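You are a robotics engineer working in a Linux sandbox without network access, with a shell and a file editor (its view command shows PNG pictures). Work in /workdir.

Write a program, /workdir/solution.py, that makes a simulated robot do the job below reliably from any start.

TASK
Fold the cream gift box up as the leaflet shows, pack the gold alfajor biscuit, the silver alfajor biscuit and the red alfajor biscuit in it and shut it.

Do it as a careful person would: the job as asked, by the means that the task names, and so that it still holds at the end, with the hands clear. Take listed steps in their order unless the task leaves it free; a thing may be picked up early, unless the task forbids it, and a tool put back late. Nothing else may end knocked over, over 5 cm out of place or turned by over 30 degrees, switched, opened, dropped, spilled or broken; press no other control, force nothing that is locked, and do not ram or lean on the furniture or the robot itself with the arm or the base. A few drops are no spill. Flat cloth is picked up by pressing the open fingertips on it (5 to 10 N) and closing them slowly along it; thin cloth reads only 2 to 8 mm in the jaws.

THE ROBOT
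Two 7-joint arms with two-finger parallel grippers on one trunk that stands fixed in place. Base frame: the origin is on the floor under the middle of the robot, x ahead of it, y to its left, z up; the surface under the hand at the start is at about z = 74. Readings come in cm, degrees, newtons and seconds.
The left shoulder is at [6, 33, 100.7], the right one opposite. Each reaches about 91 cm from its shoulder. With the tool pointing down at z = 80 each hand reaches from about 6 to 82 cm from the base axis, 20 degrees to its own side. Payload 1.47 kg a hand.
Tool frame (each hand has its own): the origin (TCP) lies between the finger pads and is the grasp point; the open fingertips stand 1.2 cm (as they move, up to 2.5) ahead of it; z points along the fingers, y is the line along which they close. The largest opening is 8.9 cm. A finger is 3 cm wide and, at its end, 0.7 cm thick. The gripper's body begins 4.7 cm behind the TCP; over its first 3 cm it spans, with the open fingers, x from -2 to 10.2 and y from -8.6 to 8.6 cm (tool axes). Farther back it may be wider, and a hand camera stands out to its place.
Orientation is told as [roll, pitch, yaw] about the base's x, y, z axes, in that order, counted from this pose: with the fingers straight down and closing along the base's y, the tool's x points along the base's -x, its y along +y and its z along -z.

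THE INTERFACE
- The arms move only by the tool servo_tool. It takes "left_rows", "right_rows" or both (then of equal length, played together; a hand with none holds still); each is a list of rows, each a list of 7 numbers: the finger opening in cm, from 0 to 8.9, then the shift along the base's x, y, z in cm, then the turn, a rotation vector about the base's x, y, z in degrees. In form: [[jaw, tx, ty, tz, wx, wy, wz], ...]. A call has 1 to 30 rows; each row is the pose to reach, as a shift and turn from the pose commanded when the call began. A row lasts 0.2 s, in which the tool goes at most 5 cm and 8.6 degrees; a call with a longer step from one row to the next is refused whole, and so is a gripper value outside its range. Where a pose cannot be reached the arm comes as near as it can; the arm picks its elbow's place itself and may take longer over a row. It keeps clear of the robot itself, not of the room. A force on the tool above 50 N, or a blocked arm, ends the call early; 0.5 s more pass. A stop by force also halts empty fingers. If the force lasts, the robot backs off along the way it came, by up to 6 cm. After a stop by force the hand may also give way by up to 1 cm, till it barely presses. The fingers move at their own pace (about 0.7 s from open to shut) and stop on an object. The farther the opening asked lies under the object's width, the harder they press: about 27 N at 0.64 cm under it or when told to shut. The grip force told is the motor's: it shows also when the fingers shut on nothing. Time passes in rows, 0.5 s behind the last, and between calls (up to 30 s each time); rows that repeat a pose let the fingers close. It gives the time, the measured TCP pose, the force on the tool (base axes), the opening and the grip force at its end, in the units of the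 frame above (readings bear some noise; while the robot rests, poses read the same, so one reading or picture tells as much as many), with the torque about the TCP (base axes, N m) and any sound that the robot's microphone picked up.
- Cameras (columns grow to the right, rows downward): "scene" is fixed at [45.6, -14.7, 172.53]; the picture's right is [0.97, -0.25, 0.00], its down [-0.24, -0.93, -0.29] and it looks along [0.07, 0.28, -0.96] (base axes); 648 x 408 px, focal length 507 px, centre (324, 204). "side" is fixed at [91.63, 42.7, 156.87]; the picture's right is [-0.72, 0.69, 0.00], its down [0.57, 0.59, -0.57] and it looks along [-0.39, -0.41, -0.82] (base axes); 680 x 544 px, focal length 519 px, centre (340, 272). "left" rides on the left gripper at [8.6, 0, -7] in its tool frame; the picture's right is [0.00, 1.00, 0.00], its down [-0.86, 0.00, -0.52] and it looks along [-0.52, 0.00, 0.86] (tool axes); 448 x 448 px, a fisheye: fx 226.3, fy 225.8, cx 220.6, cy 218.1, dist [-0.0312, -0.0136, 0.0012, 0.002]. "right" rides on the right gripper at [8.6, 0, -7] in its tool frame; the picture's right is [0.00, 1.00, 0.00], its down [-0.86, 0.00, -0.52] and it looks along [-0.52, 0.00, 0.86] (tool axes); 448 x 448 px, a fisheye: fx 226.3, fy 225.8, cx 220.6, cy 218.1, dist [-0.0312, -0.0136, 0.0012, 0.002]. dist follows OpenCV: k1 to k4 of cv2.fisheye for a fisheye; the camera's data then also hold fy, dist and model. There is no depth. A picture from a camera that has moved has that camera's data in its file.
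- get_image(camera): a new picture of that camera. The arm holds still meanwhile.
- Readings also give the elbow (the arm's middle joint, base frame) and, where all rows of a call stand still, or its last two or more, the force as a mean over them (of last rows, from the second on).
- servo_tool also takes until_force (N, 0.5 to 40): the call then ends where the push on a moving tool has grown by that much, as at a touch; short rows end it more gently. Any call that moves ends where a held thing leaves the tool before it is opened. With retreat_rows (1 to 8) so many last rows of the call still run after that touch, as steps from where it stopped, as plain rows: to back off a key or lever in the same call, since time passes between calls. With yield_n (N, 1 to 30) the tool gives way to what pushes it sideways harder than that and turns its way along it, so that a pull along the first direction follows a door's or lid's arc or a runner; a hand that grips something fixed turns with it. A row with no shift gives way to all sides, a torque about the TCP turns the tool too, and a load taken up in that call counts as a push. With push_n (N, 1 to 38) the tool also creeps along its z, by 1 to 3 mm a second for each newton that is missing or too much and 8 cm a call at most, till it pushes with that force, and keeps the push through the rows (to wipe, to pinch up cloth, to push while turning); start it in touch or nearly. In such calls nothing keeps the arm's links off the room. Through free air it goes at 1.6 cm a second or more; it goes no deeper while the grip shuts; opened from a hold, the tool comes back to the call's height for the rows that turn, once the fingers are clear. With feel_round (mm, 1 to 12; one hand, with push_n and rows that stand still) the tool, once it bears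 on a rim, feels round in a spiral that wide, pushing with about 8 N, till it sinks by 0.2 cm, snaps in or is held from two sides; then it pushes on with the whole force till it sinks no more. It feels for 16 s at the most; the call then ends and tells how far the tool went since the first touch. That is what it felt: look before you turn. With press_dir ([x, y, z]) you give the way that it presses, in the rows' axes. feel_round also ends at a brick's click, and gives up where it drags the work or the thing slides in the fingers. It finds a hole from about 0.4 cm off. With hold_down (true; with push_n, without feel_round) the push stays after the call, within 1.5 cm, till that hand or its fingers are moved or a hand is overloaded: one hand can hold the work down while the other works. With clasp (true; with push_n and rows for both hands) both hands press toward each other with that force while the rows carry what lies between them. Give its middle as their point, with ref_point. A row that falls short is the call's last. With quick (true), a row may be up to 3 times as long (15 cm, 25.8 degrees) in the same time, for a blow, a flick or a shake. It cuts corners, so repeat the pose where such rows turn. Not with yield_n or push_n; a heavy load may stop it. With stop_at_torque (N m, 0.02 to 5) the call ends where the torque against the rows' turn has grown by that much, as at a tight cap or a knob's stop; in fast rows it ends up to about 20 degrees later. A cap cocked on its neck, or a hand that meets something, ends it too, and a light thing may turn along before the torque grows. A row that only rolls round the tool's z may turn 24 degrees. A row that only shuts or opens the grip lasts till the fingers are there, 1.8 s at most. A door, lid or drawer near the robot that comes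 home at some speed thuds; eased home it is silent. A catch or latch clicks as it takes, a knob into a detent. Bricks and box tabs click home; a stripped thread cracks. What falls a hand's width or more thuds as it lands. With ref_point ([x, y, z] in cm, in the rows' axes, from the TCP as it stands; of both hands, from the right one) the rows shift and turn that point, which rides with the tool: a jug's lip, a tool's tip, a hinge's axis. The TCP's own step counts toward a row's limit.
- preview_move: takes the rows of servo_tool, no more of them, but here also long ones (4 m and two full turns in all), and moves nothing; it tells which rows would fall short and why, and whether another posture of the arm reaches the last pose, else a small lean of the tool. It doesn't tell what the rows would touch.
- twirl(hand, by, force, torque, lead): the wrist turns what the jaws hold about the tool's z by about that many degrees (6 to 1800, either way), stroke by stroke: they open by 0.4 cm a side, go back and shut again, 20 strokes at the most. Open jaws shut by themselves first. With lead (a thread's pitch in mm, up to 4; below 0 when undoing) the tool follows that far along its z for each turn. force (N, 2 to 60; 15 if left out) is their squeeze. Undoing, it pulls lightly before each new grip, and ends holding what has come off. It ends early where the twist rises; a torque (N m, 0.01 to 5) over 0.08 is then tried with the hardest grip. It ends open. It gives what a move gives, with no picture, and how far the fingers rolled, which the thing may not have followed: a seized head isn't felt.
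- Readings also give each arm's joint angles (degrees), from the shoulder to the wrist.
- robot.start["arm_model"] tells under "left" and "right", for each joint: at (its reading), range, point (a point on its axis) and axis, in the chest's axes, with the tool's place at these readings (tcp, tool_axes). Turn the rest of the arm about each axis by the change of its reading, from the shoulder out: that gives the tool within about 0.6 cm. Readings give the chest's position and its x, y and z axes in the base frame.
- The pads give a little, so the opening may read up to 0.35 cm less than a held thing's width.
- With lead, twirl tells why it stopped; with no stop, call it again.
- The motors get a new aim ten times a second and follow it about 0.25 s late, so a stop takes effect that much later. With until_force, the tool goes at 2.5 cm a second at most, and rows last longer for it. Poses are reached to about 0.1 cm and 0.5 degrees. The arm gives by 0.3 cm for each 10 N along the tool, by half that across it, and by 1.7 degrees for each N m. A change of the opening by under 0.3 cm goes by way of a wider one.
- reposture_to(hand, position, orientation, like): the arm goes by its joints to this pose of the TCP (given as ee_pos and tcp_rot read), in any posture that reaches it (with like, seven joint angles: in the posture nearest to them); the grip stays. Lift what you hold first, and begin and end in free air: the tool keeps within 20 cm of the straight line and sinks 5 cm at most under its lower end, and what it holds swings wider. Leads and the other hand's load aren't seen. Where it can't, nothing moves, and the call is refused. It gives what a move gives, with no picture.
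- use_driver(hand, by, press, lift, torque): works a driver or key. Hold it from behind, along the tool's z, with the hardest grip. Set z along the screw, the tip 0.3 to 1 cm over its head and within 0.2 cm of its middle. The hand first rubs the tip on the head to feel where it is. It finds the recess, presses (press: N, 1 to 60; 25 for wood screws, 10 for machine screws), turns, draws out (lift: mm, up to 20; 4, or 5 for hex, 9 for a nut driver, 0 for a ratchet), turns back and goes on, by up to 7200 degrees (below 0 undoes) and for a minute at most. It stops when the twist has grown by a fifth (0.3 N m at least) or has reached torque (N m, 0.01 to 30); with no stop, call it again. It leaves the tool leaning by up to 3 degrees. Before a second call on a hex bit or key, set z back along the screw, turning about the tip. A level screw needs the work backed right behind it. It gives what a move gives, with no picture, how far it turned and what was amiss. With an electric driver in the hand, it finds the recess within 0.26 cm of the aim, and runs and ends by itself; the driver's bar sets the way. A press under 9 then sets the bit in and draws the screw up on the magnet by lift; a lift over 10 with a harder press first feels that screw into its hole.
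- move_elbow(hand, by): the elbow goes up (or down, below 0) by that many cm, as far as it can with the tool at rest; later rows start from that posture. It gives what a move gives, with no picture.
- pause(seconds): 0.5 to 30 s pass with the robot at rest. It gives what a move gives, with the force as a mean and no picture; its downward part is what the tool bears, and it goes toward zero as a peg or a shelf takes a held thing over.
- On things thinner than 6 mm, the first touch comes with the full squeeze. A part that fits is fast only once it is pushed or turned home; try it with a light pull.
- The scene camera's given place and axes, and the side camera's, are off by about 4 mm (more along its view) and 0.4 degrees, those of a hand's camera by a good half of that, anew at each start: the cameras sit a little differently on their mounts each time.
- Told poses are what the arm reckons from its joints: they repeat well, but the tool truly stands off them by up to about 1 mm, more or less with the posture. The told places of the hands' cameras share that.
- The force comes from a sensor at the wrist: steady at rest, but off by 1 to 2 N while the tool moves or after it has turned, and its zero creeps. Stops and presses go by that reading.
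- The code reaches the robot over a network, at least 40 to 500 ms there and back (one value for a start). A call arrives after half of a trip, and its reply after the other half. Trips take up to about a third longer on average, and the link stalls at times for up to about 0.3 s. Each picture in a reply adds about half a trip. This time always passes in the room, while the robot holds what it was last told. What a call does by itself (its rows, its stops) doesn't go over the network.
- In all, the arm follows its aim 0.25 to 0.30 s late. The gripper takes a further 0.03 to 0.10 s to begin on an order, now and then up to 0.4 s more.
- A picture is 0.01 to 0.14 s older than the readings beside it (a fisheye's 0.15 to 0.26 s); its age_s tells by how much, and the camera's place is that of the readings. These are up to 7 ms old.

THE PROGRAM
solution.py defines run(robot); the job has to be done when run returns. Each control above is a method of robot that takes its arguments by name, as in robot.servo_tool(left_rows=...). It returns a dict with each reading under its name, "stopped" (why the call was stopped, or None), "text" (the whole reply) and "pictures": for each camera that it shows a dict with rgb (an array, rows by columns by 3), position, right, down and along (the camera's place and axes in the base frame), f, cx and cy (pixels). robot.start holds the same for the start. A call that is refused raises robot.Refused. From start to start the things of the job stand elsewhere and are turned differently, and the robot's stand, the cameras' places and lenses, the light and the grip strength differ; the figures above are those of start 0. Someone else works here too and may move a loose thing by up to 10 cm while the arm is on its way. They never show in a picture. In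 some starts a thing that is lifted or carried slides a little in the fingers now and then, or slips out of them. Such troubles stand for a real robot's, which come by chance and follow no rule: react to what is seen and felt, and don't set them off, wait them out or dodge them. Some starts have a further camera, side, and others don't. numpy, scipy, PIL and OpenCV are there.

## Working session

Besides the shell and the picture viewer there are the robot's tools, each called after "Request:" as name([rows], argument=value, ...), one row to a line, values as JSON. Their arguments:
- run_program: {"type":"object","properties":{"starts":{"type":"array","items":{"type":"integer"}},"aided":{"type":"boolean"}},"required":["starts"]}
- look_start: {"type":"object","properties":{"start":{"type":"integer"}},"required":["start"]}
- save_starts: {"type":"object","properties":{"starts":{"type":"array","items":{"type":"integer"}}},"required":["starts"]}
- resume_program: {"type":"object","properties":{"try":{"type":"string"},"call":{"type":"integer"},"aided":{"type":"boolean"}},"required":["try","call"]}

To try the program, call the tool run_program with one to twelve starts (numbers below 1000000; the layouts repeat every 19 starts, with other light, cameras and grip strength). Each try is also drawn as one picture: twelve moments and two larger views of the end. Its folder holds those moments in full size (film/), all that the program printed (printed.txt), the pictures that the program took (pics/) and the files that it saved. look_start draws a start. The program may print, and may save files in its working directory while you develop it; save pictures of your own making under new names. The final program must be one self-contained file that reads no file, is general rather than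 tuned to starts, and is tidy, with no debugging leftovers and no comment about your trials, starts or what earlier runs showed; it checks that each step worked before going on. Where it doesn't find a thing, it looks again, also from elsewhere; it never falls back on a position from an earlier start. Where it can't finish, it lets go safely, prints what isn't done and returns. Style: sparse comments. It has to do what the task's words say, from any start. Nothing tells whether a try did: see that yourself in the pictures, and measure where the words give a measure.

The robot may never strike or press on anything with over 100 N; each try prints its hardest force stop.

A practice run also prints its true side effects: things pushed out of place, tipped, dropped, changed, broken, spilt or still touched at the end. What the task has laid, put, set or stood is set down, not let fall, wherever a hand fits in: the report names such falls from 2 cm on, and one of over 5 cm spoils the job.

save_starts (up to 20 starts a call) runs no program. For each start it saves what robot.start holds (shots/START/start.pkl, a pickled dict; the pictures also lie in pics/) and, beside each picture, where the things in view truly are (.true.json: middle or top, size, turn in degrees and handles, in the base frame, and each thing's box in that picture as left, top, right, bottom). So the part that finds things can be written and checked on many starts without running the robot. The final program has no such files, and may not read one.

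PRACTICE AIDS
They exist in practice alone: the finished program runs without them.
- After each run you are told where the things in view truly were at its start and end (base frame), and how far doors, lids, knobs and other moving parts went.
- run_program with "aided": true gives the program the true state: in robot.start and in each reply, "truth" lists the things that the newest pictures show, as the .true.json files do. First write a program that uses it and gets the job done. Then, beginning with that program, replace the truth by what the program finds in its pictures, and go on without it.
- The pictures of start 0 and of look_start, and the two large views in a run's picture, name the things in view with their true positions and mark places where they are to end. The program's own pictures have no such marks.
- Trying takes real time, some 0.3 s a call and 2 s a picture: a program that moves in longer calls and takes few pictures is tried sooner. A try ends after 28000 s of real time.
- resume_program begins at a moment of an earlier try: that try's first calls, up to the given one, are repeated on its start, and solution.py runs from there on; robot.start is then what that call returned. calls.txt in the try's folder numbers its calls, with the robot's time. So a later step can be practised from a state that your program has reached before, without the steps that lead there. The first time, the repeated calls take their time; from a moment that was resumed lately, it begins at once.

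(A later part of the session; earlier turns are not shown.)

```bash
cd /workdir && cat src/c_vision.py
```

```text
def warmth(rgb):
    return (rgb[..., 0] - rgb[..., 2]) / (rgb[..., 0] + rgb[..., 2] + 10)


def tone(rgb):
    """0 on the blue table and 1 on the card, in a colour-balanced picture."""
    return (warmth(rgb) + 0.19) / 0.33


def sample(image, pixels):
    pixels = np.float32(pixels)
    return cv2.remap(image, pixels[..., 0], pixels[..., 1], cv2.INTER_LINEAR)


def grid(low, high, cell, height):
    x, y = np.meshgrid(np.arange(low[0], high[0], cell), np.arange(low[1], high[1], cell), indexing="ij")
    return np.stack([x, y, np.full_like(x, TABLE + height)], -1)


def paint(shape, outlines):
    mask = np.zeros(shape, np.uint8)
    for outline in outlines:
        cv2.fillPoly(mask, [np.int32(np.clip(outline, -5000, 5000) * 16)], 1, shift=4)
    return mask


class View:
    """One picture from a hand's camera, with the gripper masked out."""

    def __init__(self, picture, jaw, camera):
        self.lens, self.camera = picture, camera
        self.position = vec(*picture["position"])
        self.axes = np.array([picture[k] for k in ("right", "down", "along")], float)
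        rgb = cv2.GaussianBlur(np.float32(picture["rgb"]), (0, 0), 0.8)
        centre = vec(picture["cx"], picture["cy"])
        half = vec((7 * jaw, 14), (18 + 11 * jaw, 14), (48 + 12 * jaw, 80), (160 + 6 * jaw, 118), (250, 250),
                   (0, 250), (0, 118), (7 * jaw, 118)) * picture["f"] / 226
        hidden = paint(rgb.shape[:2], [centre + half, centre + half * (-1, 1)])
        rows, columns = np.indices(rgb.shape[:2])
        self.valid = np.float32((np.hypot(columns - centre[0], rows - centre[1]) < picture["f"]) & (hidden == 0))
        if camera.gains is None:
            lit = rgb[(self.valid > 0) & (rgb.sum(2) > 120)]
            table = np.median(lit[warmth(lit) < np.percentile(warmth(lit), 10) + 0.07], 0)
            camera.gains = vec(0.67, 0.85, 1.0) / table * table[1] / 0.85
        self.rgb = np.float32(rgb * camera.gains)
        self.tone = tone(self.rgb)
        self.card = np.clip(4 * (self.tone - 0.6), -1, 1) * self.valid

    def project(self, points, error=None):
        error = self.camera.error if error is None else error
        local = (points - self.position) @ (turn(error[3:], 1) @ self.axes).T - error[:3]
        radius = np.hypot(local[..., 0], local[..., 1]) + 1e-9
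        angle = np.arctan2(radius, local[..., 2])
        bent = angle * (1 + sum(k * np.minimum(angle, 1.3) ** (2 * i + 2) for i, k in enumerate(self.lens["dist"])))
        return (local[..., :2] * (bent / radius)[..., None] * vec(self.lens["f"], self.lens["fy"])
                + vec(self.lens["cx"], self.lens["cy"]))

    def outlines(self, rims):
        return np.split(self.project(np.hstack(rims)), np.cumsum([r.shape[1] for r in rims])[:-1], 1)

    def keep_to(self, border):
        """Only what hides the table can be told to be card."""
        self.card *= paint(self.card.shape, [self.project(border)])

    def overlap(self, rims):
        mask = paint(self.card.shape, [layer for outline in self.outlines(rims) for layer in outline[::2]])
        return float(self.card[mask > 0].sum())

    def edges(self, rims, reach):
        """Pairs points on the model's silhouette with the nearest step from card to table in the picture."""
        outlines = self.outlines(rims)
        mask = paint(np.multiply(self.card.shape, 4), [layer * 4 for outline in outlines for layer in outline])
        mask = cv2.morphologyEx(mask, cv2.MORPH_CLOSE, np.ones((7, 7), np.uint8))
        pixels = np.hstack(outlines).reshape(-1, 2)
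        normals = np.hstack([np.roll(o, 1, 1) - np.roll(o, -1, 1) for o in outlines]).reshape(-1, 2)[:, ::-1] * (1, -1)
        normals /= np.linalg.norm(normals, axis=1, keepdims=True) + 1e-9
        ahead, behind = sample(mask, 4 * (pixels + vec(0.6, -0.6)[:, None, None] * normals)).astype(int)
        index = np.flatnonzero(ahead != behind)
        if len(index) == 0:
            return index, pixels[index], normals[index], np.zeros(0), 0
        pixels, normals = pixels[index], (normals * (behind - ahead)[:, None])[index]
        steps = np.arange(-reach - 3, reach + 3.1, 0.25)
        lines = pixels[:, None] + steps[:, None] * normals[:, None]
        tones, valid = np.minimum(sample(self.tone, lines), 1.1), sample(self.valid, lines) > 0.99
        level = ndimage.gaussian_filter1d(sample(self.rgb[..., 0] - 0.95 * self.rgb[..., 2], lines), 2, axis=1)
        step = ((tones[:, :-24] > 0.7) & (tones[:, 24:] < 0.5) & valid[:, :-24] & valid[:, 24:]
                & (level[:, 11:-13] > 0) & (level[:, 13:-11] <= 0))
        nearest = np.argmin(np.where(step, abs(steps[12:-12]), 99), 1)
        found, offsets = step.any(1), steps[12:-12][nearest] - 0.7  # the card's colour bleeds outward
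        expected = int((abs(sample(self.card, lines[:, -4:])).min(1) > 0).sum())
        return index[found], (pixels + offsets[:, None] * normals)[found], normals[found], offsets[found], expected


class Camera:
    """What is learnt about a camera: its colour cast and how it sits on its mount (cm and degrees)."""

    def __init__(self):
        self.gains, self.error = None, np.zeros(6)


def search(box, views, names):
    """Shifts and folds the model, in ever finer steps, until it covers the card best; also gives that score."""
    def score(b):
        rims = b.rims()
        return sum(v.overlap(rims) for v in views) - 0.5 * sum(abs(b[n] - box[n]) for n in names)

    best, top = box, score(box)
    for size in (3, 1.5, 0.7, 0.3):
        for _ in range(8):
            before = top
            for name in names:
                for way in (size, -size):
                    other = best.changed([name], [best[name] + way * {"x": 1, "y": 1, "angle": 3}.get(name, 8)])
                    value = score(other) if name in PLACE or -5 <= other[name] <= 125 else top
                    if value > top:
                        best, top = other, value
            if top == before:
                break
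    return best, top


def refine(box, views, names, cameras=()):
    """Fits the model's edges, and the mounts of the given cameras. Also returns the share of edges that agree."""
    first = np.array([box[n] for n in names] + [0.0] * 6 * len(cameras))
    spread = np.array([3.0 if n in PLACE else 10.0 for n in names] + [0.22] * 6 * len(cameras))
    for reach in (8, 4, 3):
        matches = [v.edges(box.rims(), reach) for v in views]

        def residuals(values):
            points = np.hstack(box.changed(names, values).rims()).reshape(-1, 3)
            errors = dict(zip(cameras, values[len(names):].reshape(-1, 6)))
            gaps = np.hstack([((v.project(points[index], errors.get(v.camera)) - seen) * normals).sum(1)
                              for v, (index, seen, normals, _, _) in zip(views, matches)])
            return np.hstack([0.5 * np.sign(gaps) * np.sqrt(np.log1p(gaps ** 2)), (values - first) / spread])

        values = optimize.least_squares(residuals, np.hstack([[box[n] for n in names], *(c.error for c in cameras)]),
                                        x_scale=spread, max_nfev=12).x
        box = box.changed(names, values)
        for camera, error in zip(cameras, values[len(names):].reshape(-1, 6)):
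            camera.error = error
    matches = [v.edges(box.rims(), 3) for v in views]
    return box, sum((abs(m[3]) < 2).sum() for m in matches) / max(150, sum(m[4] for m in matches))


def ring(cell, inner, outer, sector=None):
    n = int(outer / cell) + 1
    x, y = np.mgrid[-n:n + 1, -n:n + 1] * cell
    kernel = np.clip(np.minimum(outer - np.hypot(x, y), np.hypot(x, y) - inner) / cell + 0.5, 0, 1)
    if sector is not None:
        kernel *= abs(wrap(np.degrees(np.arctan2(y, x)) - sector)) < 35
    return np.float32(kernel / kernel.sum())


def biscuit_score(view, colour, points, cell):
    """How much each point looks like the middle of the biscuit in foil of that colour; 1 at best."""
    def mean(image, *band):
        return cv2.filter2D(np.float32(image), -1, ring(cell, *band))

    def all_round(image, *band):
        sectors = np.sort([mean(image, *band, a) for a in range(0, 360, 45)], 0)
        return (sectors[0] + sectors.mean(0)) / 2

    pixels = view.project(points)
    rgb = sample(view.rgb, pixels)
    r, g, b = np.moveaxis(rgb, -1, 0)
    if colour == "silver":
        foil = np.clip((tone(rgb) - 0.25) / 0.25, 0, 1)
        score = 2 * all_round(foil, 1.9, 2.4) - 1 - mean(foil, -1, 1.5)
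    else:
        foil = np.clip((tone(rgb) - 1.35) / 0.4, 0, 1)
        yellow = np.clip(((g - b) / (abs(r - b) + 5) - 0.25) / 0.2, 0, 1)
        score = all_round(foil * (yellow if colour == "gold" else 1 - yellow), 1.7, 2.6) - mean(foil, 2.7, 3.6)
    return score * (mean(sample(view.valid, pixels), -1, 3.0) > 0.98)


class Table:
    """A map of the table top from above: where it ends, and what stands on it."""

    CELL = 0.5

    def __init__(self, views):
        self.points = grid((15, -70), (115, 70), self.CELL, CARD / 2)
        self.blue = np.zeros(self.points.shape[:2], bool)
        for view in views:
            pixels = view.project(self.points)
            self.blue |= (sample(view.tone, pixels) < 0.35) & (sample(view.valid, pixels) > 0.99)
        labels, count = ndimage.label(ndimage.binary_opening(self.blue, iterations=3))
        sizes = np.bincount(labels.ravel()) * (np.arange(count + 1) > 0)
        if sizes.max() * self.CELL ** 2 < 500:
            raise Failed("the table is not in sight")
        cells = np.argwhere(sizes[labels] > 0.25 * sizes.max())
        hull = cv2.convexHull(np.int32(cells))[:, 0]
        self.top = paint(self.blue.shape, [hull[:, ::-1]]) > 0
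        self.border = np.insert(dotted(self.points[hull[:, 0], hull[:, 1], :2]), 2, TABLE, 1)
        self.edge = self.points[..., 0][self.top & (abs(self.points[..., 1]) < 10)].min()
        self.inset = ndimage.distance_transform_edt(self.top) * self.CELL
        self.room = np.full(self.blue.shape, 99.0)

    def cells(self, points):
        return (np.asarray(points)[..., :2] - self.points[0, 0, :2]) / self.CELL

    def at(self, field, points):
        return ndimage.map_coordinates(field, np.moveaxis(np.atleast_2d(self.cells(points)), -1, 0), order=1,
                                       mode="nearest")

    def distance_to(self, box):
        covered = paint(self.blue.shape, [self.cells(rim[1])[:, ::-1] for rim in box.rims()])
        return ndimage.distance_transform_edt(covered == 0) * self.CELL

    def find_blank(self):
        evidence = np.float32(np.where(self.blue, -1, 1) * self.top)
        best = (-np.inf, None)
        for angle in range(-180, 180, 4):
            shape = paint((121, 121), [rim[1, :, 1::-1] / self.CELL + 60 for rim in Box(angle=angle).rims()])
            template = 3.0 * shape - 2.0 * ndimage.binary_dilation(shape, iterations=3)
            score = cv2.filter2D(evidence, -1, np.float32(template), borderType=cv2.BORDER_CONSTANT)
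            if score.max() > best[0]:
                x, y, _ = self.points.reshape(-1, 3)[score.argmax()]
                best = (score.max(), Box(x=x, y=y, angle=angle))
        return best[1]

    def mark_obstacles(self, box, biscuits):
        other = ~self.blue & (self.top | (self.points[..., 0] > self.edge + 10)) & (self.distance_to(box) > 1)
        for place in biscuits:
            other &= np.linalg.norm((self.points - place)[..., :2], axis=-1) > RADIUS + 1.2
        self.room = ndimage.distance_transform_edt(~ndimage.binary_opening(other, iterations=3)) * self.CELL


def bare_share(card):
    return (card < -0.99).sum() / max(100, (card != 0).sum())


def viewpoint(target, offset, yaw=180):
    """The hand's pose that puts its camera at target + offset, with the target in view above the fingers."""
    rot = turn(UP, yaw)
    axis = np.cross(rot @ vec(sin(13), 0, -cos(13)), -offset / np.linalg.norm(offset))
    size = np.linalg.norm(axis) + 1e-9
    rot = turn(axis / size, np.degrees(np.arcsin(size))) @ rot
    return Pose(target + offset - rot @ vec(-8.6, 0, 7), rot, 0)


class Eyes:
    def __init__(self, arms):
        self.arms, self.cameras = arms, {h: Camera() for h in HANDS}
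        self.table, self.box, self.biscuits, self.views = None, None, {}, []

    def view(self, hand):
        picture = self.arms.robot.get_image(camera=hand)["pictures"][hand]
        view = View(picture, self.arms.pose(hand).jaw, self.cameras[hand])
        if self.table:
            view.keep_to(self.table.border)
        return view

    def pair(self, target, offset, apart=0, twist=0):
        """A view from each hand; the right one mirrors the left one about the target."""
        self.arms.travel({h: viewpoint(target + vec(0, apart * s, 0), vec(*offset) * (1, s, 1), 180 + twist * s)
                          for h, s in SIGN.items()}, 16)
        self.arms.rest()
        return [self.view(h) for h in HANDS]

    def survey(self):
        """Maps the table and finds the flat blank and the biscuits on it."""
        views = []
        for apart, twist in ((24, 0), (34, 45), (16, 80)):
            views += self.pair(vec(52, 0, TABLE), (0, 0, 36), apart, twist)
            views += self.pair(vec(80, 0, TABLE), (-22, 0, 40), apart)
            self.table = Table(views)
            for view in views:
                view.keep_to(self.table.border)
            self.box, agreement = refine(search(self.table.find_blank(), views[-4:], PLACE)[0], views[-4:], PLACE)
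            if self.find_biscuits(views) == set(COLOURS) and agreement > 0.5:
                self.table.mark_obstacles(self.box, self.biscuits.values())
                return
        raise GaveUp("the blank and the three biscuits were not all found")

    def look(self, *shapes, offset=(0, 16, 31)):
        """Finds the box again, in its last shape or near one of the given ones, and measures their creases."""
        names = PLACE + tuple(dict.fromkeys(itertools.chain(*shapes)))
        for shift in ((0, 0, 0), (-8, 4, 5), (2, 6, 2)):
            self.views = self.pair(self.box.middle, np.add(offset, shift))
            box, _ = max((search(Box({**self.box, **shape}), self.views, names) for shape in shapes + ({},)),
                         key=lambda found: found[1])
            box, agreement = refine(box, self.views, names)
            if agreement > 0.6:
                self.box = box
                return box
        raise GaveUp("the box is not in sight, or not in the shape it should have")

    def check_box(self):
        """Fails if the hands, from where they are, see the bare table where the box should be."""
        inset = []
        for rim in self.box.rims():
            inward = rim[1].mean(0) - rim[1]
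            inset.append(rim[1] + inward / np.maximum(1, np.linalg.norm(inward, axis=1, keepdims=True) / 1.2))
        card = np.hstack([sample(v.card, v.project(np.vstack(inset)[None])) for v in map(self.view, HANDS)])
        if bare_share(card) > 0.03:
            raise Failed("the box is no longer where it was")

    def calibrate(self):
        """Learns how the cameras sit from views of the flat blank with the hands turned in several ways."""
        middle = self.box.middle
        views = self.views + self.pair(middle, (-4, 21, 27), twist=100) + self.pair(middle, (4, 13, 25), twist=-35)
        self.box, _ = refine(self.box, views, PLACE, list(self.cameras.values()))

    def find_biscuit(self, colour, views, near=None, least=0.4):
        points = grid((25, -60), (105, 60), 1 / 3, 1.4) if near is None else grid(near - 16, near + 16, 1 / 3, 1.4)
        # The table seen through a notch of the blank looks much like the silver biscuit's blue label.
        doubt = 0.3 * (self.table.at(self.table.distance_to(self.box), points) < 1.8) * ~self.box.holds(points)
        doubt += self.table.at(self.table.inset, points) < 1
        scores = [(biscuit_score(v, colour, points, 1 / 3) - doubt)[10:-10, 10:-10] for v in views]
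        seen = [(v, points[10:-10, 10:-10].reshape(-1, 3)[s.argmax()]) for v, s in zip(views, scores)
                if s.max() > max(least, 0.75 * np.max(scores))]
        if not seen:
            return None
        view, place = min(seen, key=lambda pair: np.linalg.norm(pair[0].position - pair[1]))
        points = grid(place - 6, place + 6, 0.1, 1.8 if colour == "silver" else 1.0)
        score = biscuit_score(view, colour, points, 0.1)[35:-35, 35:-35]
        place = points[35:-35, 35:-35][score > score.max() - 0.06].mean(0)
        self.biscuits[colour] = vec(*place[:2], TABLE)
        return self.biscuits[colour]

    def find_biscuits(self, views):
        return {c for c in COLOURS if self.find_biscuit(c, views, self.biscuits.get(c)) is not None}

    def hunt(self, colour):
        """Looks all over the table for a biscuit that is not where it should be."""
        views = []
        for x, offset, apart, least in ((56, (0, 0, 36), 22, 0.6), (78, (-20, 0, 40), 26, 0.6),
                                        (50, (0, 0, 32), 38, 0.5), (self.box["x"], (0, 14, 30), 0, 0.35)):
            views += self.pair(vec(x, 0, TABLE), offset, apart)
            if self.find_biscuit(colour, views, least=least) is not None:
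                return
        raise GaveUp("the %s biscuit was not found" % colour)
```

```bash
cd /workdir && cat src/d_fold.py
```

```text
class Crease:
    """A level fold line: u runs outward from it along the table and z up from the table."""

    def __init__(self, box, x, y, outward):
        outward += box["angle"]
        self.origin, self.out = box.point(x, y), heading(outward)
        self.along = np.cross(UP, self.out)
        self.yaw = 180 + wrap(outward - 90, 180)
        self.hand = "left" if self.out[1] > 0 else "right"

    def point(self, u, z):
        return self.origin + self.out * u + UP * z

    def pose(self, u, z, lean, jaw=0.0, edge=0.0):
        """The hand leans outward; the point of its tips that lies edge cm outward of their middle is at u, z."""
        tilt = turn(self.along, lean)
        return Pose.at_tip(self.point(u, z) - tilt @ self.out * edge, tilt @ turn(UP, self.yaw), jaw)

    def pad(self, u, z, lean, jaw=3.0):
        return self.pose(u, z, lean, jaw, jaw / 2)

    def span(self, inner, outer):
        """One fingertip at each of two points."""
        return self.pad(*outer, -bearing(outer - inner), np.linalg.norm(outer - inner))

    def pad_at(self, pose):
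        across = pose.rot[:, 1] * np.sign(pose.rot[:, 1] @ self.out)
        d = pose.tip + across * pose.jaw / 2 - self.origin
        return vec(d @ self.out, d[2])


def chain(*links, off=CARD / 2):
    """u, z at the end of panels given as (length, fold), and off cm to the outside of the last one."""
    point, angle = vec(0, CARD / 2), 0
    for length, fold in links:
        angle += fold
        point = point + length * vec(cos(angle), sin(angle))
    return point + off * vec(sin(angle), -cos(angle))


class Folder:
    """The single folds. The crease that is worked on runs away from the robot, with a hand on either side."""

    def __init__(self, arms, eyes):
        self.arms, self.eyes = arms, eyes

    def crease(self, panel):
        _, pivot, outward, _ = PANELS[panel]
        return Crease(self.eyes.box, *pivot, outward)

    def approach(self, goals, height):
        self.arms.take_posture()
        for poses in ({h: goal.above(height) for h, goal in goals.items()}, goals):
            self.arms.travel(poses, height)
            self.arms.rest()
            self.eyes.check_box()

    def hold(self, crease, u, newtons, ready, lean=24):
        holder = OTHER[crease.hand]
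        self.approach({holder: crease.pose(u, 1.5, -lean), crease.hand: ready}, 14)
        self.arms.bear_down(holder, newtons, CARD + FINGER * sin(lean))

    def pry(self, crease, length, squeeze, angle, ease_down=False):
        """Lifts a flat panel by friction on its edge, so that it keeps a set and a finger fits under it."""
        arms, hand = self.arms, crease.hand
        for newtons in squeeze * vec(1, 0.8, 1.25):
            arms.go({hand: crease.pad(length + 1.0, 1.0, 7)})
            arms.tare(hand)
            arms.go({hand: crease.pad(length + 1.0, -0.15, 7)}, 0.4)
            if not arms.press(hand, -UP, 3.5, 0.8):
                raise Failed("found no table beside the card")
            arms.go({hand: arms.aim[hand].moved(-crease.out * (0.9 + newtons / 11))}, 0.4)
            if not arms.press(hand, -crease.out, newtons, 1.2):
                raise Failed("found no edge to lift")
            u, z = crease.pad_at(arms.pose(hand))
            crease.origin = crease.point(u - length, 0)
            radius = crease.pad_at(arms.aim[hand])[0]
            arms.go({hand: [crease.pad(radius * cos(a), z + radius * sin(a), 7) for a in np.linspace(0, angle, 8)]}, 0.6)
            arms.wait(2)
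            held = arms.force(hand) @ crease.out > 0.3 * newtons
            if ease_down and held:
                arms.go({hand: crease.pad(radius, 0.45, 7)}, 0.3)
            u, z = crease.pad_at(arms.pose(hand))
            arms.go({hand: [crease.pad(u, z, 7), crease.pad(length + 1.0, z + 0.3, 7)]}, 0.6)
            if held:
                return
        raise Failed("the edge kept slipping off the finger")

    def slip_under(self, crease, length):
        self.arms.go({crease.hand: [crease.pad(length + 1.0, 0.9, 20), crease.pad(length + 0.8, 0.15, 20)]}, 0.8)
        return crease.pad(length - 0.3, 0.15, 20)

    def fold_up(self, panel, length, peak, hold_at, hold_n=20, squeeze=10):
        """Folds a panel up from the table, and past its place, since the card springs back by two fifths."""
        arms, crease = self.arms, self.crease(panel)
        self.hold(crease, hold_at, hold_n, crease.pad(length + 1, 1, 7), 26)
        if self.eyes.box[panel] < 20:
            self.pry(crease, length, squeeze, 39)
        path = [self.slip_under(crease, length)]
        for a in np.arange(10, peak + 1, 10):
            lean, bite = np.interp(a, [70, 140], [20, 28]), np.interp(a, [40, 90], [0.5, 0.9])
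            on_edge = chain((length, a)) - bite * vec(sin(lean), cos(lean)) - vec(0.25, 0)
            path.append(crease.pad(*(on_edge if a < 70 else chain((length - bite, a + 3))), lean))
        arms.go({crease.hand: path}, 0.7)
        arms.wait(8)
        back = [crease.pad(*chain((length - 0.6, a)), 25) for a in np.linspace(peak, peak / 2, 5)]
        arms.go({crease.hand: back + [back[-1].at_height(6.5)]}, 1.5)
        return crease

    def wing(self, side, peak):
        crease = self.crease(side + " wing")
        if self.eyes.box[side + " wing"] < 65:
            crease = self.fold_up(side + " wing", 3.55, 150, -9)
        else:
            self.hold(crease, -9, 20, crease.pose(3, 6, 25))

        def finger(a, gap=0.0):
            return crease.pose(*chain((2.65, a), off=0.15 + gap), 25, 0, FINGER * np.clip((a - 155) / 15, -1, 1))

        self.arms.travel({side: finger(70, 1.2)}, 6)
        self.arms.go({side: [finger(a) for a in np.linspace(75, peak, 10)] + [finger(peak, -0.4)]}, 0.7)
        self.arms.wait(4)
        self.arms.go({side: [finger(a, 0.2) for a in np.linspace(peak, 90, 6)] + [finger(90, 1).at_height(7)]}, 1.2)

    def ears(self, side, ends):
        """Swings the ears at the ends of a raised side into the box."""
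        arms, crease = self.arms, self.crease(side + " side")
        self.hold(crease, -11, 18, crease.pose(3, 7, 0), 26)
        for end in ends:
            away = heading(self.eyes.box["angle"]) * (1 if end == "back" else -1)

            def finger(a, gap=0.0):
                # Pushing low down keeps the side from tipping inward, which would dig the ear's corner in.
                lean, z = np.interp(a, [50, 110], [20, 0]), np.interp(a, [50, 110], [1.0, 1.6])
                ear, normal = away * cos(a) - crease.out * sin(a), away * sin(a) + crease.out * cos(a)
                corner = away * 1.5 * np.clip(a / 30, 0, 1) + crease.out * FINGER * np.clip((90 - a) / 15, -1, 1)
                tip = crease.point(0.2, z) + away * 5.3 + ear * 3.4 + normal * (0.15 + gap) + corner
                return Pose.at_tip(tip, crease.pose(0, 0, lean).rot, 0)

            arms.travel({side: finger(0, 2.5)}, 6)
            arms.go({side: [finger(a) for a in range(0, 151, 15)]}, 1.2)
            arms.wait(3)
            arms.go({side: [finger(a) for a in (125, 100, 80)] + [finger(80).at_height(6)]}, 2)

    def raise_front(self):
        """Raises the front wall and breaks the crease at its top; the other hand goes on holding the base."""
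        arms, crease, length = self.arms, self.crease("front wall"), 9.15
        hand = crease.hand
        self.hold(crease, -8.3, 20, crease.pad(length + 1, 1, 7), 46)
        if self.eyes.box["front wall"] < 16:
            self.pry(crease, length, 6, 16, ease_down=True)
            self.pry(crease, length, 5.5, 44)
        path = [self.slip_under(crease, length)]
        for a in range(10, 91, 10):
            lean, bite = np.interp(a, [60, 90], [20, 0]), np.interp(a, [40, 80], [0.5, 2.86])
            path.append(crease.pad(*chain((length, a)) - bite * vec(sin(lean), cos(lean)) - vec(0.25 * (a < 70), 0), lean))
        arms.go({hand: path}, 1)
        arms.go({hand: crease.pad(0.15, 4.7, 0)}, 0.5)
        arms.wait(3)

        def pinch(wall, top):
            return crease.pose(*chain((4.3, wall), (0.24, top), off=0), 90 - wall - top)

        arms.go({hand: [pinch(90, 0)] * 4}, 0.4)
        if not 0.1 < arms.pose(hand).jaw < 0.7:
            raise Failed("the front wall is not between the fingers")
        arms.go({hand: [pinch(*folds) for folds in ((65, 30), (45, 55), (25, 78), (15, 90))]}, 0.4)
        arms.wait(7)
        arms.go({hand: [pinch(30, 75), pinch(50, 50)]}, 0.5)
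        arms.grip(hand, 4.8)
        return crease

    def roll_in(self, crease):
        """One fingertip rolls the inner wall over the ears while the other finger backs the front wall."""
        arms, hand = self.arms, crease.hand

        def fingers(wall, top, inner, gap=0.0):
            slope = wall + top + inner
            tip = chain((4.3, wall), (0.69, top), (3.0, inner), off=0.15 + gap + max(0, FINGER * sin(145 - slope)))
            if slope <= 190:
                return crease.pose(*tip, 35, 4.8, -2.4)
            pose = crease.span(tip, vec(0.15, 1.45))
            return pose.moved(-UP * 0.6).with_jaw(pose.jaw - 0.3) if inner > 20 else pose

        arms.travel({hand: fingers(35, 45, 0, 1)}, 10)
        for folds in ((52, 52, 0), (68, 60, 3), (80, 72, 5), (87, 86, 8), (90, 95, 15), (90, 95, 40), (90, 93, 65)):
            arms.go({hand: fingers(*folds)}, 0.3)
        arms.go({hand: crease.pose(-0.9, 1.1, -6, 2.1)}, 0.3)
        arms.aim[hand] = arms.aim[hand].with_jaw(0)
        for leans in ((-6, -6, -3, 0, 3, 6), (6, 6, 6), (6, 6, 6), (6, 0, -6, 0, 6), (6, 6, 6), (6, 6, 6)):
            arms.go({hand: [crease.pose(0.75 - arms.pose(hand).jaw / 2, 1.2, lean) for lean in leans]}, 0.3)
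            if arms.pose(hand).jaw < 1.3:
                break
        arms.go({hand: [crease.pose(-0.35, 1.0, -3)] * 3}, 0.3)
        arms.wait(4)
        arms.go({hand: [crease.pose(-0.35, 1.0, 0, 0.9), crease.pose(-0.35, 0.6, 0, 0.9)]}, 0.2)
        arms.grip(hand, 4)

    def seat_tabs(self, crease):
        arms, hand = self.arms, crease.hand
        for along in (0, -5.5, 5.5):
            arms.travel({hand: crease.pose(-0.55, 5.6, 0).moved(crease.along * along)}, 7)
            arms.bear_down(hand, 25, 4.6)
            arms.wait(3)
            if arms.clicks >= 2:
                return

    def raise_back(self):
        """Folds the back wall by tipping the stiff tray up; the lid stays on the table for its own folds."""
        arms, crease = self.arms, self.crease("base")
        hand = crease.hand

        def pinch(a, jaw, z=2.3):
            return crease.pose(*chain((10.95, a), off=-z), -a, jaw)

        def finger(a, gap=0.0):
            return crease.pose(*chain((11.45, a)) - 1.5 * heading(max(a, 60))[:2] + vec(gap, 0), 30, 0, -FINGER)

        self.hold(crease, -2.3, 20, pinch(0, 4, 7), 48)
        arms.go({hand: pinch(0, 4)}, 2)
        if not 0.75 < arms.grip(hand, 0.5) < 1.5:
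            raise Failed("the front wall is not between the fingers")
        arms.go({hand: [pinch(a, 0.5) for a in np.linspace(0, 42, 10)]}, 1.2)
        arms.wait(3)
        arms.go({hand: [pinch(a, 0.5) for a in np.linspace(42, 18, 5)] + [pinch(18, 4)] * 2 + [pinch(18, 4, 6)]}, 1.5)
        arms.travel({hand: finger(10, 3)}, 9)
        arms.go({hand: [finger(a) for a in np.linspace(10, 90, 12)]}, 1.2)
        arms.wait(5)
        arms.go({hand: [finger(a) for a in np.linspace(90, 45, 6)] + [finger(45, 3)]}, 1.5)

    def carry(self, middle, angle, tipped):
        """Slides the box by its left side to a new place and turn, and rocks it until the tray is tipped so far."""
        arms, box, hand = self.arms, self.eyes.box, "left"
        hinge, across = box.point(BACK, 0, CARD / 2), heading(box["angle"] + 90)
        tip = hinge + turn(across, box["tipped"]) @ (box.point(box["tipped"] / 40, SIDE, 2.45) - hinge)
        pinch = Pose.at_tip(tip, turn(across, 0.4 * box["tipped"]) @ turn(UP, 180 + box["angle"]), 0)
        self.approach({hand: pinch.with_jaw(4).drawn_back(5), "right": parked("right")}, 15)
        arms.go({hand: pinch.with_jaw(4)}, 2)
        if not 0.1 < arms.grip(hand, 0) < 0.7:
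            raise Failed("the box's side is not between the fingers")
        shift = (middle + heading(angle) * (BACK - MIDDLE) - hinge) * (1, 1, 0)
        by, rock = wrap(angle - box["angle"]), tipped - box["tipped"]
        arms.go({hand: [pinch.swung(hinge, turn(UP, by * t) @ turn(across, rock * t)).moved(shift * t)
                        for t in np.linspace(0, 1, 20)]}, 1.5)
        arms.grip(hand, 2.5)
        arms.go({hand: arms.aim[hand].drawn_back(5)}, 2)
        self.eyes.box = box.placed(middle, angle).changed(("tipped", "back wall"), (tipped, box["back wall"] - rock))

    def shut(self):
        """Tucks the flap in. It is creased no further than needed, for its spring against the wall holds the lid."""
        arms, crease = self.arms, self.crease("back wall")
        rear, front = crease.hand, OTHER[crease.hand]

        def behind(wall, lid, gap=0.0):
            touch = chain((4.3, wall), (np.interp(lid, [10, 50], [8.7, 6]), lid), off=0.15 + gap)
            return crease.pose(*touch, np.interp(wall, [40, 60], [50, 30]), 0, -FINGER)

        def on_wall(u, z):
            return crease.pose(u, z, -55, 0, -FINGER)

        def on_lid(lid, gap=0.0):
            return chain((4.3, 90), (8, lid), off=0.15 + gap)

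        def on_flap(lid, flap):
            return chain((4.3, 90), (10.3, lid), (2.3, flap))

        def tuck(point):
            return crease.pose(*point, -35, 3, -1.5)

        self.approach({front: on_wall(-10.7, 5.4), rear: behind(35, 0).moved(crease.out * 3)}, 17)
        arms.bear_down(front, 14, 5.1)
        arms.go({rear: [behind(wall, 0) for wall in range(35, 91, 5)]}, 1.2)
        arms.go({rear: [behind(90, lid) for lid in range(0, 51, 5)]}, 0.8)
        arms.wait(4)
        arms.go({front: [on_wall(-10.7, 5.4), on_wall(-16, 6), tuck((-17, 12)), tuck(on_flap(50, 25))]}, 1.5)
        arms.tare(front)
        arms.go({front: [tuck(on_flap(*folds)) for folds in ((50, 40), (50, 55), (52, 70))]}, 0.4)
        stop = crease.pose(0.15, 3.8, 25, 0, -FINGER)
        arms.go({rear: [behind(90, 50, 1), stop.moved(crease.out * 2 + UP * 3), stop.moved(crease.out * 1.5), stop]}, 1)
        arms.go({front: tuck(on_flap(57, 85))}, 0.4)
        for flap in (110, 116, 122):
            path = [crease.span(on_flap(lid, flap), on_lid(lid, 0.15)) for lid in (60, 65, 70, 75)]
            arms.go({front: path[0]}, 0.4)
            arms.settle({front: path[0], rear: stop})
            arms.go({front: [p.moved(arms.aim[front].pos - path[0].pos) for p in path]}, 0.4)
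            if arms.force(front)[2] < 7:
                break
        else:
            raise Failed("the flap does not go in")
        arms.go({front: [crease.span(vec(u, 5.4), on_lid(77)) for u in (-11, -12.8)], rear: stop}, 0.2)
        arms.go({front: [crease.span(on_lid(lid) - (5, 1.5), on_lid(lid)) for lid in (84, 91)]}, 0.2)
        arms.wait(7)
        arms.go({front: arms.aim[front].at_height(9), rear: stop.moved(crease.out * 3)}, 0.5)

    def slide_blank(self, middle):
        """Slides the flat blank under a fingertip of each hand, and turns it as far toward square as they can."""
        arms, box, table = self.arms, self.eyes.box, self.eyes.table
        start, needed = box.middle, wrap(-box["angle"])
        spots = [box.point(*p) for p in mirrored([(-12.7, 7), (-8, 12.2), (0, 12.5), (7.6, 12.3), (16.2, 11.4), (21.8, 6)])]
        options = []
        for by in np.clip(needed, -75, 75) * vec(1, 0.7, 0.4, 0):
            for pair in itertools.permutations(spots, 2):
                way = np.array([pair] + [(pair - start) @ turn(UP, by * t).T + middle for t in (0, 0.5, 1)])
                skew = max(abs(wrap(bearing(left - right) - 90)) for left, right in way)
                stretch = np.linalg.norm(way - [shoulder(h) for h in HANDS], axis=-1).max()
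                apart = np.linalg.norm(pair[0] - pair[1])
                if (skew < 56 and stretch < 69 and apart > 22 and table.at(table.inset, way).min() > 2.5
                        and table.at(table.room, way + vec(9, 0, 0)).min() > 3):
                    options.append((abs(by) + apart - 0.3 * skew, by, pair))
        if not options:
            raise Failed("the blank is out of reach")
        _, by, pair = max(options, key=lambda option: option[0])
        self.approach({h: Pose.at_tip(p + UP * 1.5, turn(UP, 180 - by / 2), 0) for h, p in zip(HANDS, pair)}, 8)
        for h in HANDS:
            arms.bear_down(h, 10, CARD)
        arms.go({h: arms.aim[h].moved(middle - start) for h in HANDS}, 0.5)
        for _ in range(3):
            for h in HANDS:
                arms.press(h, -UP, 10, 1)
            arms.go({h: [arms.aim[h].swung(middle, turn(UP, by * i / 15)) for i in range(1, 6)] for h in HANDS}, 0.5)
        arms.go({h: arms.aim[h].at_height(2) for h in HANDS}, 1)
        self.eyes.box = box.placed(middle, box["angle"] + by)
```

```bash
cd /workdir && cat src/e_pack.py src/f_job.py; cat src/dev.py
```

```text
class Packer:
    """Moves the biscuits, always low over the table."""

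    def __init__(self, arms, eyes):
        self.arms, self.eyes = arms, eyes

    def others(self, colour):
        return np.array([p for c, p in self.eyes.biscuits.items() if c != colour])

    def clearance(self, pose, colour, walls):
        """The least gap round a hand that comes straight down to the pose."""
        half = pose.jaw / 2
        balls = vec(*[(x, s * (half + r), z, r) for x in (-1.2, 0, 1.2) for s in (1, -1) for z, r in ((0.3, 0.35), (3.5, 0.5))],
                    (0, half + 2.5, 7, 2), (0, -half - 2.5, 7, 2), (0, 0, 13, 5), (-9.5, 0, 9.5, 3))
        centres, radii, table = pose.tip + balls[:, :3] @ pose.rot.T, balls[:, 3], self.eyes.table
        gaps = [table.at(table.room, centres) - radii,
                np.linalg.norm((centres[:12, None] - self.others(colour))[..., :2], axis=-1).min(1) - RADIUS - radii[:12]]
        if len(walls):
            apart = centres[:, None] - walls
            apart[..., 2] = np.maximum(apart[..., 2], 0)
            gaps.append(np.linalg.norm(apart, axis=-1).min(1) - radii)
        return min(gap.min() for gap in gaps)

    def plan(self, colour, goal):
        """The hand and its pose at the biscuit that leave the most room there and at the goal.

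        The fingertips stay level with each other, below the biscuit's widest part, however the hand leans.
        """
        place = self.eyes.biscuits[colour]
        hand = "left" if place[1] + goal[1] > 0 else "right"
        walls = np.vstack([rim[1] for rim in self.eyes.box.rims()])
        walls = walls[walls[:, 2] > TABLE + 1]
        options = []
        for twist, lean, jaw in itertools.product(range(-105, 106, 15), range(0, 51, 10), (8.0, 7.0, 6.3)):
            yaw = wrap(self.eyes.box["angle"], 15) + twist * SIGN[hand]
            stretch = max(np.linalg.norm(p - heading(yaw) * 24 * sin(lean) - shoulder(hand)) for p in (place, goal))
            if stretch > 68 or abs(twist) * lean > 1500:
                continue
            rot = turn(heading(yaw - 90), lean) @ turn(UP, 180 + yaw)
            offset = heading(yaw) * min(0.9, lean / 35) + UP * (0.22 + 1.4 * sin(lean))
            take, put = (Pose.at_tip(p + offset, rot, 5.2) for p in (place, goal))
            gap = min(self.clearance(take.with_jaw(jaw), colour, walls), jaw / 2 - RADIUS)
            gap += min(self.clearance(put.with_jaw(6.2), colour, walls), 1)
            options.append((gap + 0.01 * jaw - 0.02 * lean - 0.001 * abs(twist) - 0.1 * (twist < 0), take.with_jaw(jaw)))
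        if not options:
            raise GaveUp("the %s biscuit is out of reach" % colour)
        return hand, max(options, key=lambda option: option[0])[1]

    def sight(self, hand, colour, near):
        """Looks for the biscuit below the hand, and farther afield if need be; True if it lies near that place."""
        arms, eyes, pose = self.arms, self.eyes, self.arms.aim[hand]
        arms.rest()
        place = eyes.find_biscuit(colour, [eyes.view(hand)], near)
        if place is None:  # the foil may glare
            arms.travel({hand: pose.above(16).moved(vec(-6, 0, 0))}, 16)
            arms.rest()
            place = eyes.find_biscuit(colour, [eyes.view(hand)], near)
            arms.travel({hand: pose}, 16)
        if place is None:
            eyes.hunt(colour)
        return place is not None and np.linalg.norm(place - near) < 1.5

    def fetch(self, colour, goal, route):
        """One attempt to take the biscuit and set it down at the goal; route gives the way from where it lies."""
        arms, before = self.arms, self.eyes.biscuits[colour]
        hand, take = self.plan(colour, goal)
        arms.take_posture()
        arms.travel({hand: take.moved(UP * 7), OTHER[hand]: parked(OTHER[hand])}, 16)
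        if not self.sight(hand, colour, before):
            return False
        if self.eyes.box.holds(goal):
            self.eyes.check_box()
        place = self.eyes.biscuits[colour]
        take = take.moved(place - before)
        arms.go({hand: take.moved(UP * 5)})
        if not arms.move({hand: take}, 0.5, until_force=6):
            arms.grip(hand, HOLD)
            held = take.with_jaw(HOLD)
            if arms.move({hand: [held.moved(p - place) for p in route(place)]}, 2, stop_on_loss=True) != "lost":
                down = arms.aim[hand].at_height(held.tip[2] + goal[2] - 2 * TABLE - 0.05)
                arms.move({hand: down}, 0.3, until_force=4)
            arms.grip(hand, 6.2)
        arms.go({hand: arms.aim[hand].at_height(7.7)}, 2)
        return self.sight(hand, colour, goal)

    def put_aside(self, colour, cost):
        """Moves a biscuit to the free spot of the table for which the map cost is lowest."""
        table = self.eyes.table
        for _ in range(7):
            place = self.eyes.biscuits[colour]
            stretch = np.linalg.norm(table.points - shoulder("left" if place[1] > 0 else "right"), axis=-1)
            apart = np.linalg.norm(table.points[:, :, None] - self.others(colour), axis=-1).min(-1)
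            lack = sum(np.maximum(0, short) for short in (8 - table.inset, 14 - table.room, 11 - apart, stretch - 62,
                                                          38 - stretch, 10 - table.points[..., 1] * np.sign(place[1])))
            total = cost + 5 * lack + 0.2 * np.linalg.norm(table.points - place, axis=-1)
            goal = vec(*table.points.reshape(-1, 3)[total.argmin(), :2], TABLE)

            def route(start):
                line = np.linspace(start, goal, 30)[:, None]
                lift = 2.5 if np.linalg.norm(line - self.others(colour), axis=-1).min() < 8 else 1.2
                return [start + UP * lift] * 2 + [goal + UP * lift]

            if self.fetch(colour, goal, route):
                return
        raise GaveUp("the %s biscuit could not be moved" % colour)

    def put_in(self, colour, slots):
        """Lifts a biscuit just over the box's nearer side and sets it down in its slot."""
        eyes, box, (x, y) = self.eyes, self.eyes.box, slots[colour]
        ahead, aside = box.local(eyes.biscuits[colour])
        if not box.holds(eyes.biscuits[colour]) and (abs(ahead) > 12 or abs(aside) < 12.5):
            self.put_aside(colour, np.linalg.norm(eyes.table.points - box.point(0, 21 * np.sign(aside)), axis=-1))

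        def route(start):
            if box.holds(start):
                return [start + UP * 2.8] * 2 + [box.point(x, y, 2.8)]
            s = np.sign(box.local(start)[1])
            over = [box.point(x, u * s, z) for u, z in ((16, 2.5), (14.5, 4.9), (13.5, 4.9), (6.3, 4.9), (6, 4.9))]
            return [start + UP * 2.5] * 2 + over + [box.point(x, y, 2.8)]

        self.fetch(colour, box.point(x, y, CARD), route)


class Job:
    def __init__(self, robot):
        self.arms = Arms(robot)
        self.eyes = Eyes(self.arms)
        self.folder, self.packer = Folder(self.arms, self.eyes), Packer(self.arms, self.eyes)
        self.middle, self.packed = None, False

    def steps(self):
        return [("finding the things", self.find_things), ("laying the blank square", self.lay_square),
                ("folding the sides up", self.sides), ("turning the ears in", self.ears),
                ("folding and locking the front wall", self.front_wall), ("folding the back wall", self.back_wall),
                ("folding the lid's flap and wings", self.flap_and_wings), ("packing the biscuits", self.pack),
                ("shutting the lid", self.shut)]

    def until(self, done, action, *shapes, tries=4, **view):
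        """Acts, then looks at the box, until done(box); shapes hold the angles that the action may leave."""
        trouble = "it does not stay as it should"
        for _ in range(tries):
            try:
                action()
            except Failed as why:
                trouble = why
                self.arms.let_go()
            if done(self.eyes.look(*shapes, **view)):
                return
        raise GaveUp(trouble)

    def make_room(self):
        """Takes biscuits out of the way of the blank as it slides and turns."""
        eyes = self.eyes
        slid = [eyes.box.placed(p, eyes.box["angle"]) for p in np.linspace(eyes.box.middle, self.middle, 8)]
        gap = np.min([eyes.table.distance_to(b) for b in slid]
                     + [np.linalg.norm(eyes.table.points - self.middle, axis=-1) - 21.5], 0) - RADIUS
        eyes.find_biscuits(eyes.views)
        near = [c for c in COLOURS if eyes.table.at(gap, eyes.biscuits[c])[0] < 2.5 and not self.packed]
        for colour in near:
            self.packer.put_aside(colour, 5 * np.maximum(0, 7 - gap))
        if near:
            eyes.look()

    def bring(self, angle, on_back=False, shift=(0, 0)):
        """Gets the box to the working place, turned to the angle, standing on its base or lying on its back wall."""
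        middle, fold = self.middle + vec(*shift, 0), self.eyes.box["back wall"] + self.eyes.box["tipped"]

        def there(box):
            return (abs(wrap(box["angle"] - angle)) < 7 and np.linalg.norm(box.middle - middle) < 2.5
                    and abs(box["tipped"] - fold * on_back) < 15)

        def move():
            self.make_room()
            if self.eyes.box["left side"] < 50:
                self.folder.slide_blank(middle)
            else:
                self.folder.carry(middle, angle, fold * on_back)

        if not there(self.eyes.box):
            self.until(there, move, *({"tipped": a, "back wall": fold - a} for a in (0, fold) if fold > 15), tries=8)

    def fold(self, done, action, *shapes, place=(0,), **view):
        def attempt():
            self.make_room()
            self.bring(*place)
            action()

        self.until(done, attempt, *shapes, **view)

    def find_things(self):
        self.arms.take_posture()
        self.eyes.survey()
        table = self.eyes.table
        spots = grid((table.edge + 9, -6), (table.edge + 25, 7), 0.5, 0).reshape(-1, 3)
        cost = (abs(spots[:, 0] - max(54, table.edge + 12)) + 0.7 * abs(spots[:, 1] - 1)
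                + 10 * np.maximum(0, 24 - table.at(table.room, spots)))
        self.middle = spots[cost.argmin()]

    def lay_square(self):
        self.eyes.look()
        self.bring(0)
        self.eyes.calibrate()

    def sides(self):
        for panel in ("left side", "right side"):
            self.fold(lambda box: box[panel] > 68, lambda: self.folder.fold_up(panel, 4.35, 140, -10), {panel: 82})

    def ears(self):
        for side in ("right", "left"):
            panels = {end: "%s %s ear" % (side, end) for end in ("front", "back")}
            self.fold(lambda box: min(box[p] for p in panels.values()) > 55,
                      lambda: self.folder.ears(side, [e for e, p in panels.items() if self.eyes.box[p] <= 55]),
                      {side + " side": 80, **dict.fromkeys(panels.values(), 86)})

    def front_wall(self):
        def roll():
            crease = self.folder.crease("front wall")
            if self.eyes.box["wall top"] + self.eyes.box["inner wall"] < 35:
                crease = self.folder.raise_front()
            else:
                self.folder.hold(crease, -8.3, 20, crease.pose(4, 12, 20), 46)
            if self.eyes.box["front wall"] < 82:
                self.arms.clicks = 0
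                self.folder.roll_in(crease)
            self.folder.seat_tabs(crease)

        square = dict.fromkeys(("front wall", "wall top", "inner wall", "left side", "right side"), 90)
        self.fold(lambda box: box["front wall"] > 82 and self.arms.clicks >= 2, roll,
                  square, {"front wall": 45, "wall top": 50, "inner wall": 25}, place=(90,))
        self.eyes.box.update({**square, "left front ear": 90, "right front ear": 90})
        self.eyes.box, _ = refine(self.eyes.box, self.eyes.views, PLACE)

    def back_wall(self):
        self.fold(lambda box: box["tipped"] + box["back wall"] > 30, self.folder.raise_back,
                  {"tipped": 44, "back wall": 0}, {"tipped": 0, "back wall": 44}, place=(90,))

    def flap_and_wings(self):
        self.fold(lambda box: box["flap"] > 38, lambda: self.folder.fold_up("flap", 3.45, 100, -7, 32, 14),
                  {"flap": 54}, place=(90, True))
        nearer = min(0, max(52, self.eyes.table.edge + 4) - self.middle[0])
        for side in HANDS:
            peaks = itertools.count(152, 6)
            self.fold(lambda box: box[side + " wing"] > 88, lambda: self.folder.wing(side, next(peaks)),
                      {side + " wing": 95}, place=(0, True, (nearer, 0)))
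        self.bring(0)

    def pack(self):
        eyes = self.eyes
        y = 5.8 if eyes.biscuits["silver"][1] > eyes.biscuits["red"][1] else -5.8
        slots = {"gold": vec(0.3, 0), "silver": vec(0.3, y), "red": vec(0.3, -y)}

        def astray():
            """The biscuits that are outside, or in the way of the flap, a wing or another biscuit."""
            eyes.find_biscuits(eyes.views)
            at = {c: eyes.box.local(eyes.biscuits[c]) for c in COLOURS}
            clear = {c: p for c, p in at.items() if -0.9 < p[0] < 3 and abs(p[1]) < 6.6}
            taken = {**slots, **clear}
            gap = {c: min(np.linalg.norm(at[c] - p) for other, p in taken.items() if other != c) for c in COLOURS}
            return [c for c in COLOURS if c not in clear or gap[c] < 5.2 and np.linalg.norm(at[c] - slots[c]) > 0.7]

        self.until(lambda box: not astray(), lambda: self.packer.put_in(astray()[0], slots), tries=14)
        self.packed = True

    def shut(self):
        def closed(box):
            return box["back wall"] > 68 and box["back wall"] + box["lid"] > 170

        self.fold(closed, self.folder.shut, {"back wall": 88, "lid": 92, "flap": 88}, {"back wall": 60, "lid": 45},
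                  place=(90, False, (0, 6 - self.middle[1])), offset=(0, 27, 20))
        self.arms.let_go()


def run(robot):
    job = Job(robot)
    steps = job.steps()
    for i, (name, step) in enumerate(steps):
        try:
            step()
        except (Failed, GaveUp, robot.Refused) as why:
            job.arms.let_go()
            print("Stopped while %s: %s. Not done: %s." % (name, why, ", ".join(n for n, _ in steps[i:])))
            return
    print("The box is folded, packed and shut.")

import pickle, builtins
np.set_printoptions(precision=2,suppress=True,linewidth=200)
def print(*a):
    if str(a[0]).startswith(('Stopped','The box')): builtins.print(*a)
    open('log.txt','a').write(' '.join(map(str,a))+'\n')
class Spy:
    def __init__(s,robot):
        s._r=robot; s.start=robot.start; s.Refused=robot.Refused; s.seen={}; s.n=0; s._note(robot.start)
    def _note(s,r):
        s.seen={e['name'][15:] if e['name'].startswith('cream') else e['name']+str(i):e for i,e in enumerate(r.get('truth',[]))}
    def state(s):
        t=''
        if '' in s.seen:
            b=s.seen['']; t+=' box%s %.0f/%.0f'%(b['centre'],wrap(b['yaw']+90),b['tilt'])
        for n,e in sorted(s.seen.items()):
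            if 'now' in e and abs(e['now'])>1.5: t+=' %s=%.0f'%(''.join(x[0] for x in n.split()).upper(),e['now'])
        return t
    def __getattr__(s,name):
        def call(**kw):
            import sys
            r=getattr(s._r,name)(**kw); s._note(r); s.n+=1
            f=sys._getframe(1)
            while f.f_code.co_name in('move','go','travel','wait','grip') : f=f.f_back
            if 'left_ee_pos' in r: open('joints.txt','a').write(repr([s.n,f.f_code.co_name]+[list(map(float,r[h+k])) for h in HANDS for k in ('_joint angles','_elbow','_ee_pos','_tcp_rot')])+'\n')
            if 'left_ee_pos' in r and f.f_code.co_name not in('rest','take_posture'):
                t='%d %.0fs %s'%(s.n,r['time_s'],f.f_code.co_name)
                for h in HANDS:
                    p=Pose(r[h+'_ee_pos'],Rotation.from_euler('xyz',r[h+'_tcp_rot'],degrees=True).as_matrix(),r[h+'_gripper_width'])
                    F=r[h+'_wrist_force']
                    if h+'_rows' in kw or kw.get('hand')==h: t+=' %s(%.1f %.1f %.2f w%.1f)'%(h[0].upper(),*(p.tip-UP*TABLE),p.jaw)
                    if h+'_rows' in kw and f.f_code.co_name=='fetch' and p.jaw<5.6: t+=' w%.2f g%.1f'%(p.jaw,r[h+'_grasp_force'])
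                    if np.linalg.norm(F)>1.2: t+=' F%s(%.0f %.0f %.0f)'%(h[0],*F)
                st=s.state(); old=getattr(s,'_st','').split() if '_st' in s.__dict__ else []
                box,_,rest=st.partition('/'); parts=[x for x in rest.split()[1:] if x not in old]
                if st[:st.find('/')+3]!=s.__dict__.get('_st','')[:st.find('/')+3]: t+=box+'/'+(rest.split() or [''])[0]
                s._st=st
                print(t,*parts)
                extra=[l[:170] for l in r['text'].split('\n') if not l.startswith(('left_','right_','time_s','chest')) and 'joints allow' not in l and 'stops so far' not in l]
                if extra: print('   !',extra)
            return r
        return call
_run,_look,_refine,_fb,_cal,_steps=run,Eyes.look,refine,Eyes.find_biscuit,Eyes.calibrate,Job.steps
DEV={}
def refine(box,views,names,cameras=()):
    b,q=_refine(box,views,names,cameras); r=DEV['r']; t=''
    if '' in r.seen:
        e=r.seen['']; a=e['yaw']+90; p=vec(*e['centre'])+heading(a)*5.65*(cos(e['tilt'])-1)
        t='err(%.2f %.2f %.1f)'%(b['x']-p[0],b['y']-p[1],wrap(b['angle']-a))
    tr=lambda n:'/%.0f'%r.seen[n]['now'] if n in r.seen else '/%.0f'%r.seen['']['tilt'] if n=='tipped' and '' in r.seen else ''
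    print('== %d fit q%.2f'%(r.n,q),t,*['%s=%.1f%s'%(n,b[n],tr(n.replace('wing','lid wing').replace('flap','lid flap'))) for n in names],*[c.error for c in cameras])
    pickle.dump((dict(box),dict(b),names,q,r.seen,[(v.lens,v.camera.gains,v.camera.error) for v in views],DEV['job'].eyes.table.border),open('fit%03d.pkl'%r.n,'wb'))
    return b,q
def fb(s,c,views,*a,**k):
    p=_fb(s,c,views,*a,**k); T=[vec(*e['centre']) for n,e in DEV['r'].seen.items() if n.startswith('alf')]
    print('  b',c,None if p is None else p[:2],*([min(((p-t)[:2] for t in T),key=np.linalg.norm)] if T and p is not None else []))
    return p
Eyes.find_biscuit=fb
Failed.__init__=lambda s,*a:print('## FAILED',*a)
def steps(job):
    DEV['job']=job; e=job.eyes; out=[]
    def wrapd(i,n,f):
        def g():
            print('## %d step %d %s'%(DEV['r'].n,i,n))
            if i: pickle.dump(dict(i=i,n=DEV['r'].n,box=dict(e.box),table=e.table.__dict__,biscuits=e.biscuits,middle=job.middle,cams={h:c.__dict__ for h,c in e.cameras.items()},aim={h:a.__dict__ for h,a in job.arms.aim.items()}),open('state%d.pkl'%i,'wb'))
            f()
        return n,g
    out=[wrapd(i,*s) for i,s in enumerate(_steps(job))][:DEV.get('last',99)+1]
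    if 'state' in DEV:
        import zlib,base64
        S=pickle.loads(zlib.decompress(base64.b64decode(DEV['state']))); DEV['r'].n+=S['n']
        e.box=Box(S['box']); e.table=Table.__new__(Table); e.table.__dict__=S['table']; e.biscuits=S['biscuits']; job.middle=S['middle']
        for h in HANDS: e.cameras[h].__dict__=S['cams'][h]; job.arms.aim[h].__dict__=S['aim'][h]
        e.views=[e.view(h) for h in HANDS]; out=out[S['i']:]
    return out
Job.steps=steps
def run(robot):
    DEV['r']=Spy(robot); _run(DEV['r'])
_bs=bare_share
def bare_share(c):
    v=_bs(c); print('  bare %.3f'%v); return v
_hunt=Eyes.hunt
def hunt(s,c):
    print('## hunt',c); _hunt(s,c)
Eyes.hunt=hunt
_sd=Arms.subdivide
def sd(s,paths,step):
    d=_sd(s,paths,step); n=len(next(iter(d.values()))[:30])
    pickle.dump((DEV['r'].n+1,{h:[(p.pos,p.rot,p.jaw) for p in d.get(h,[s.aim[h]]*n)[:30]] for h in HANDS}),open('paths.pkl','ab')); return d
Arms.subdivide=sd
```

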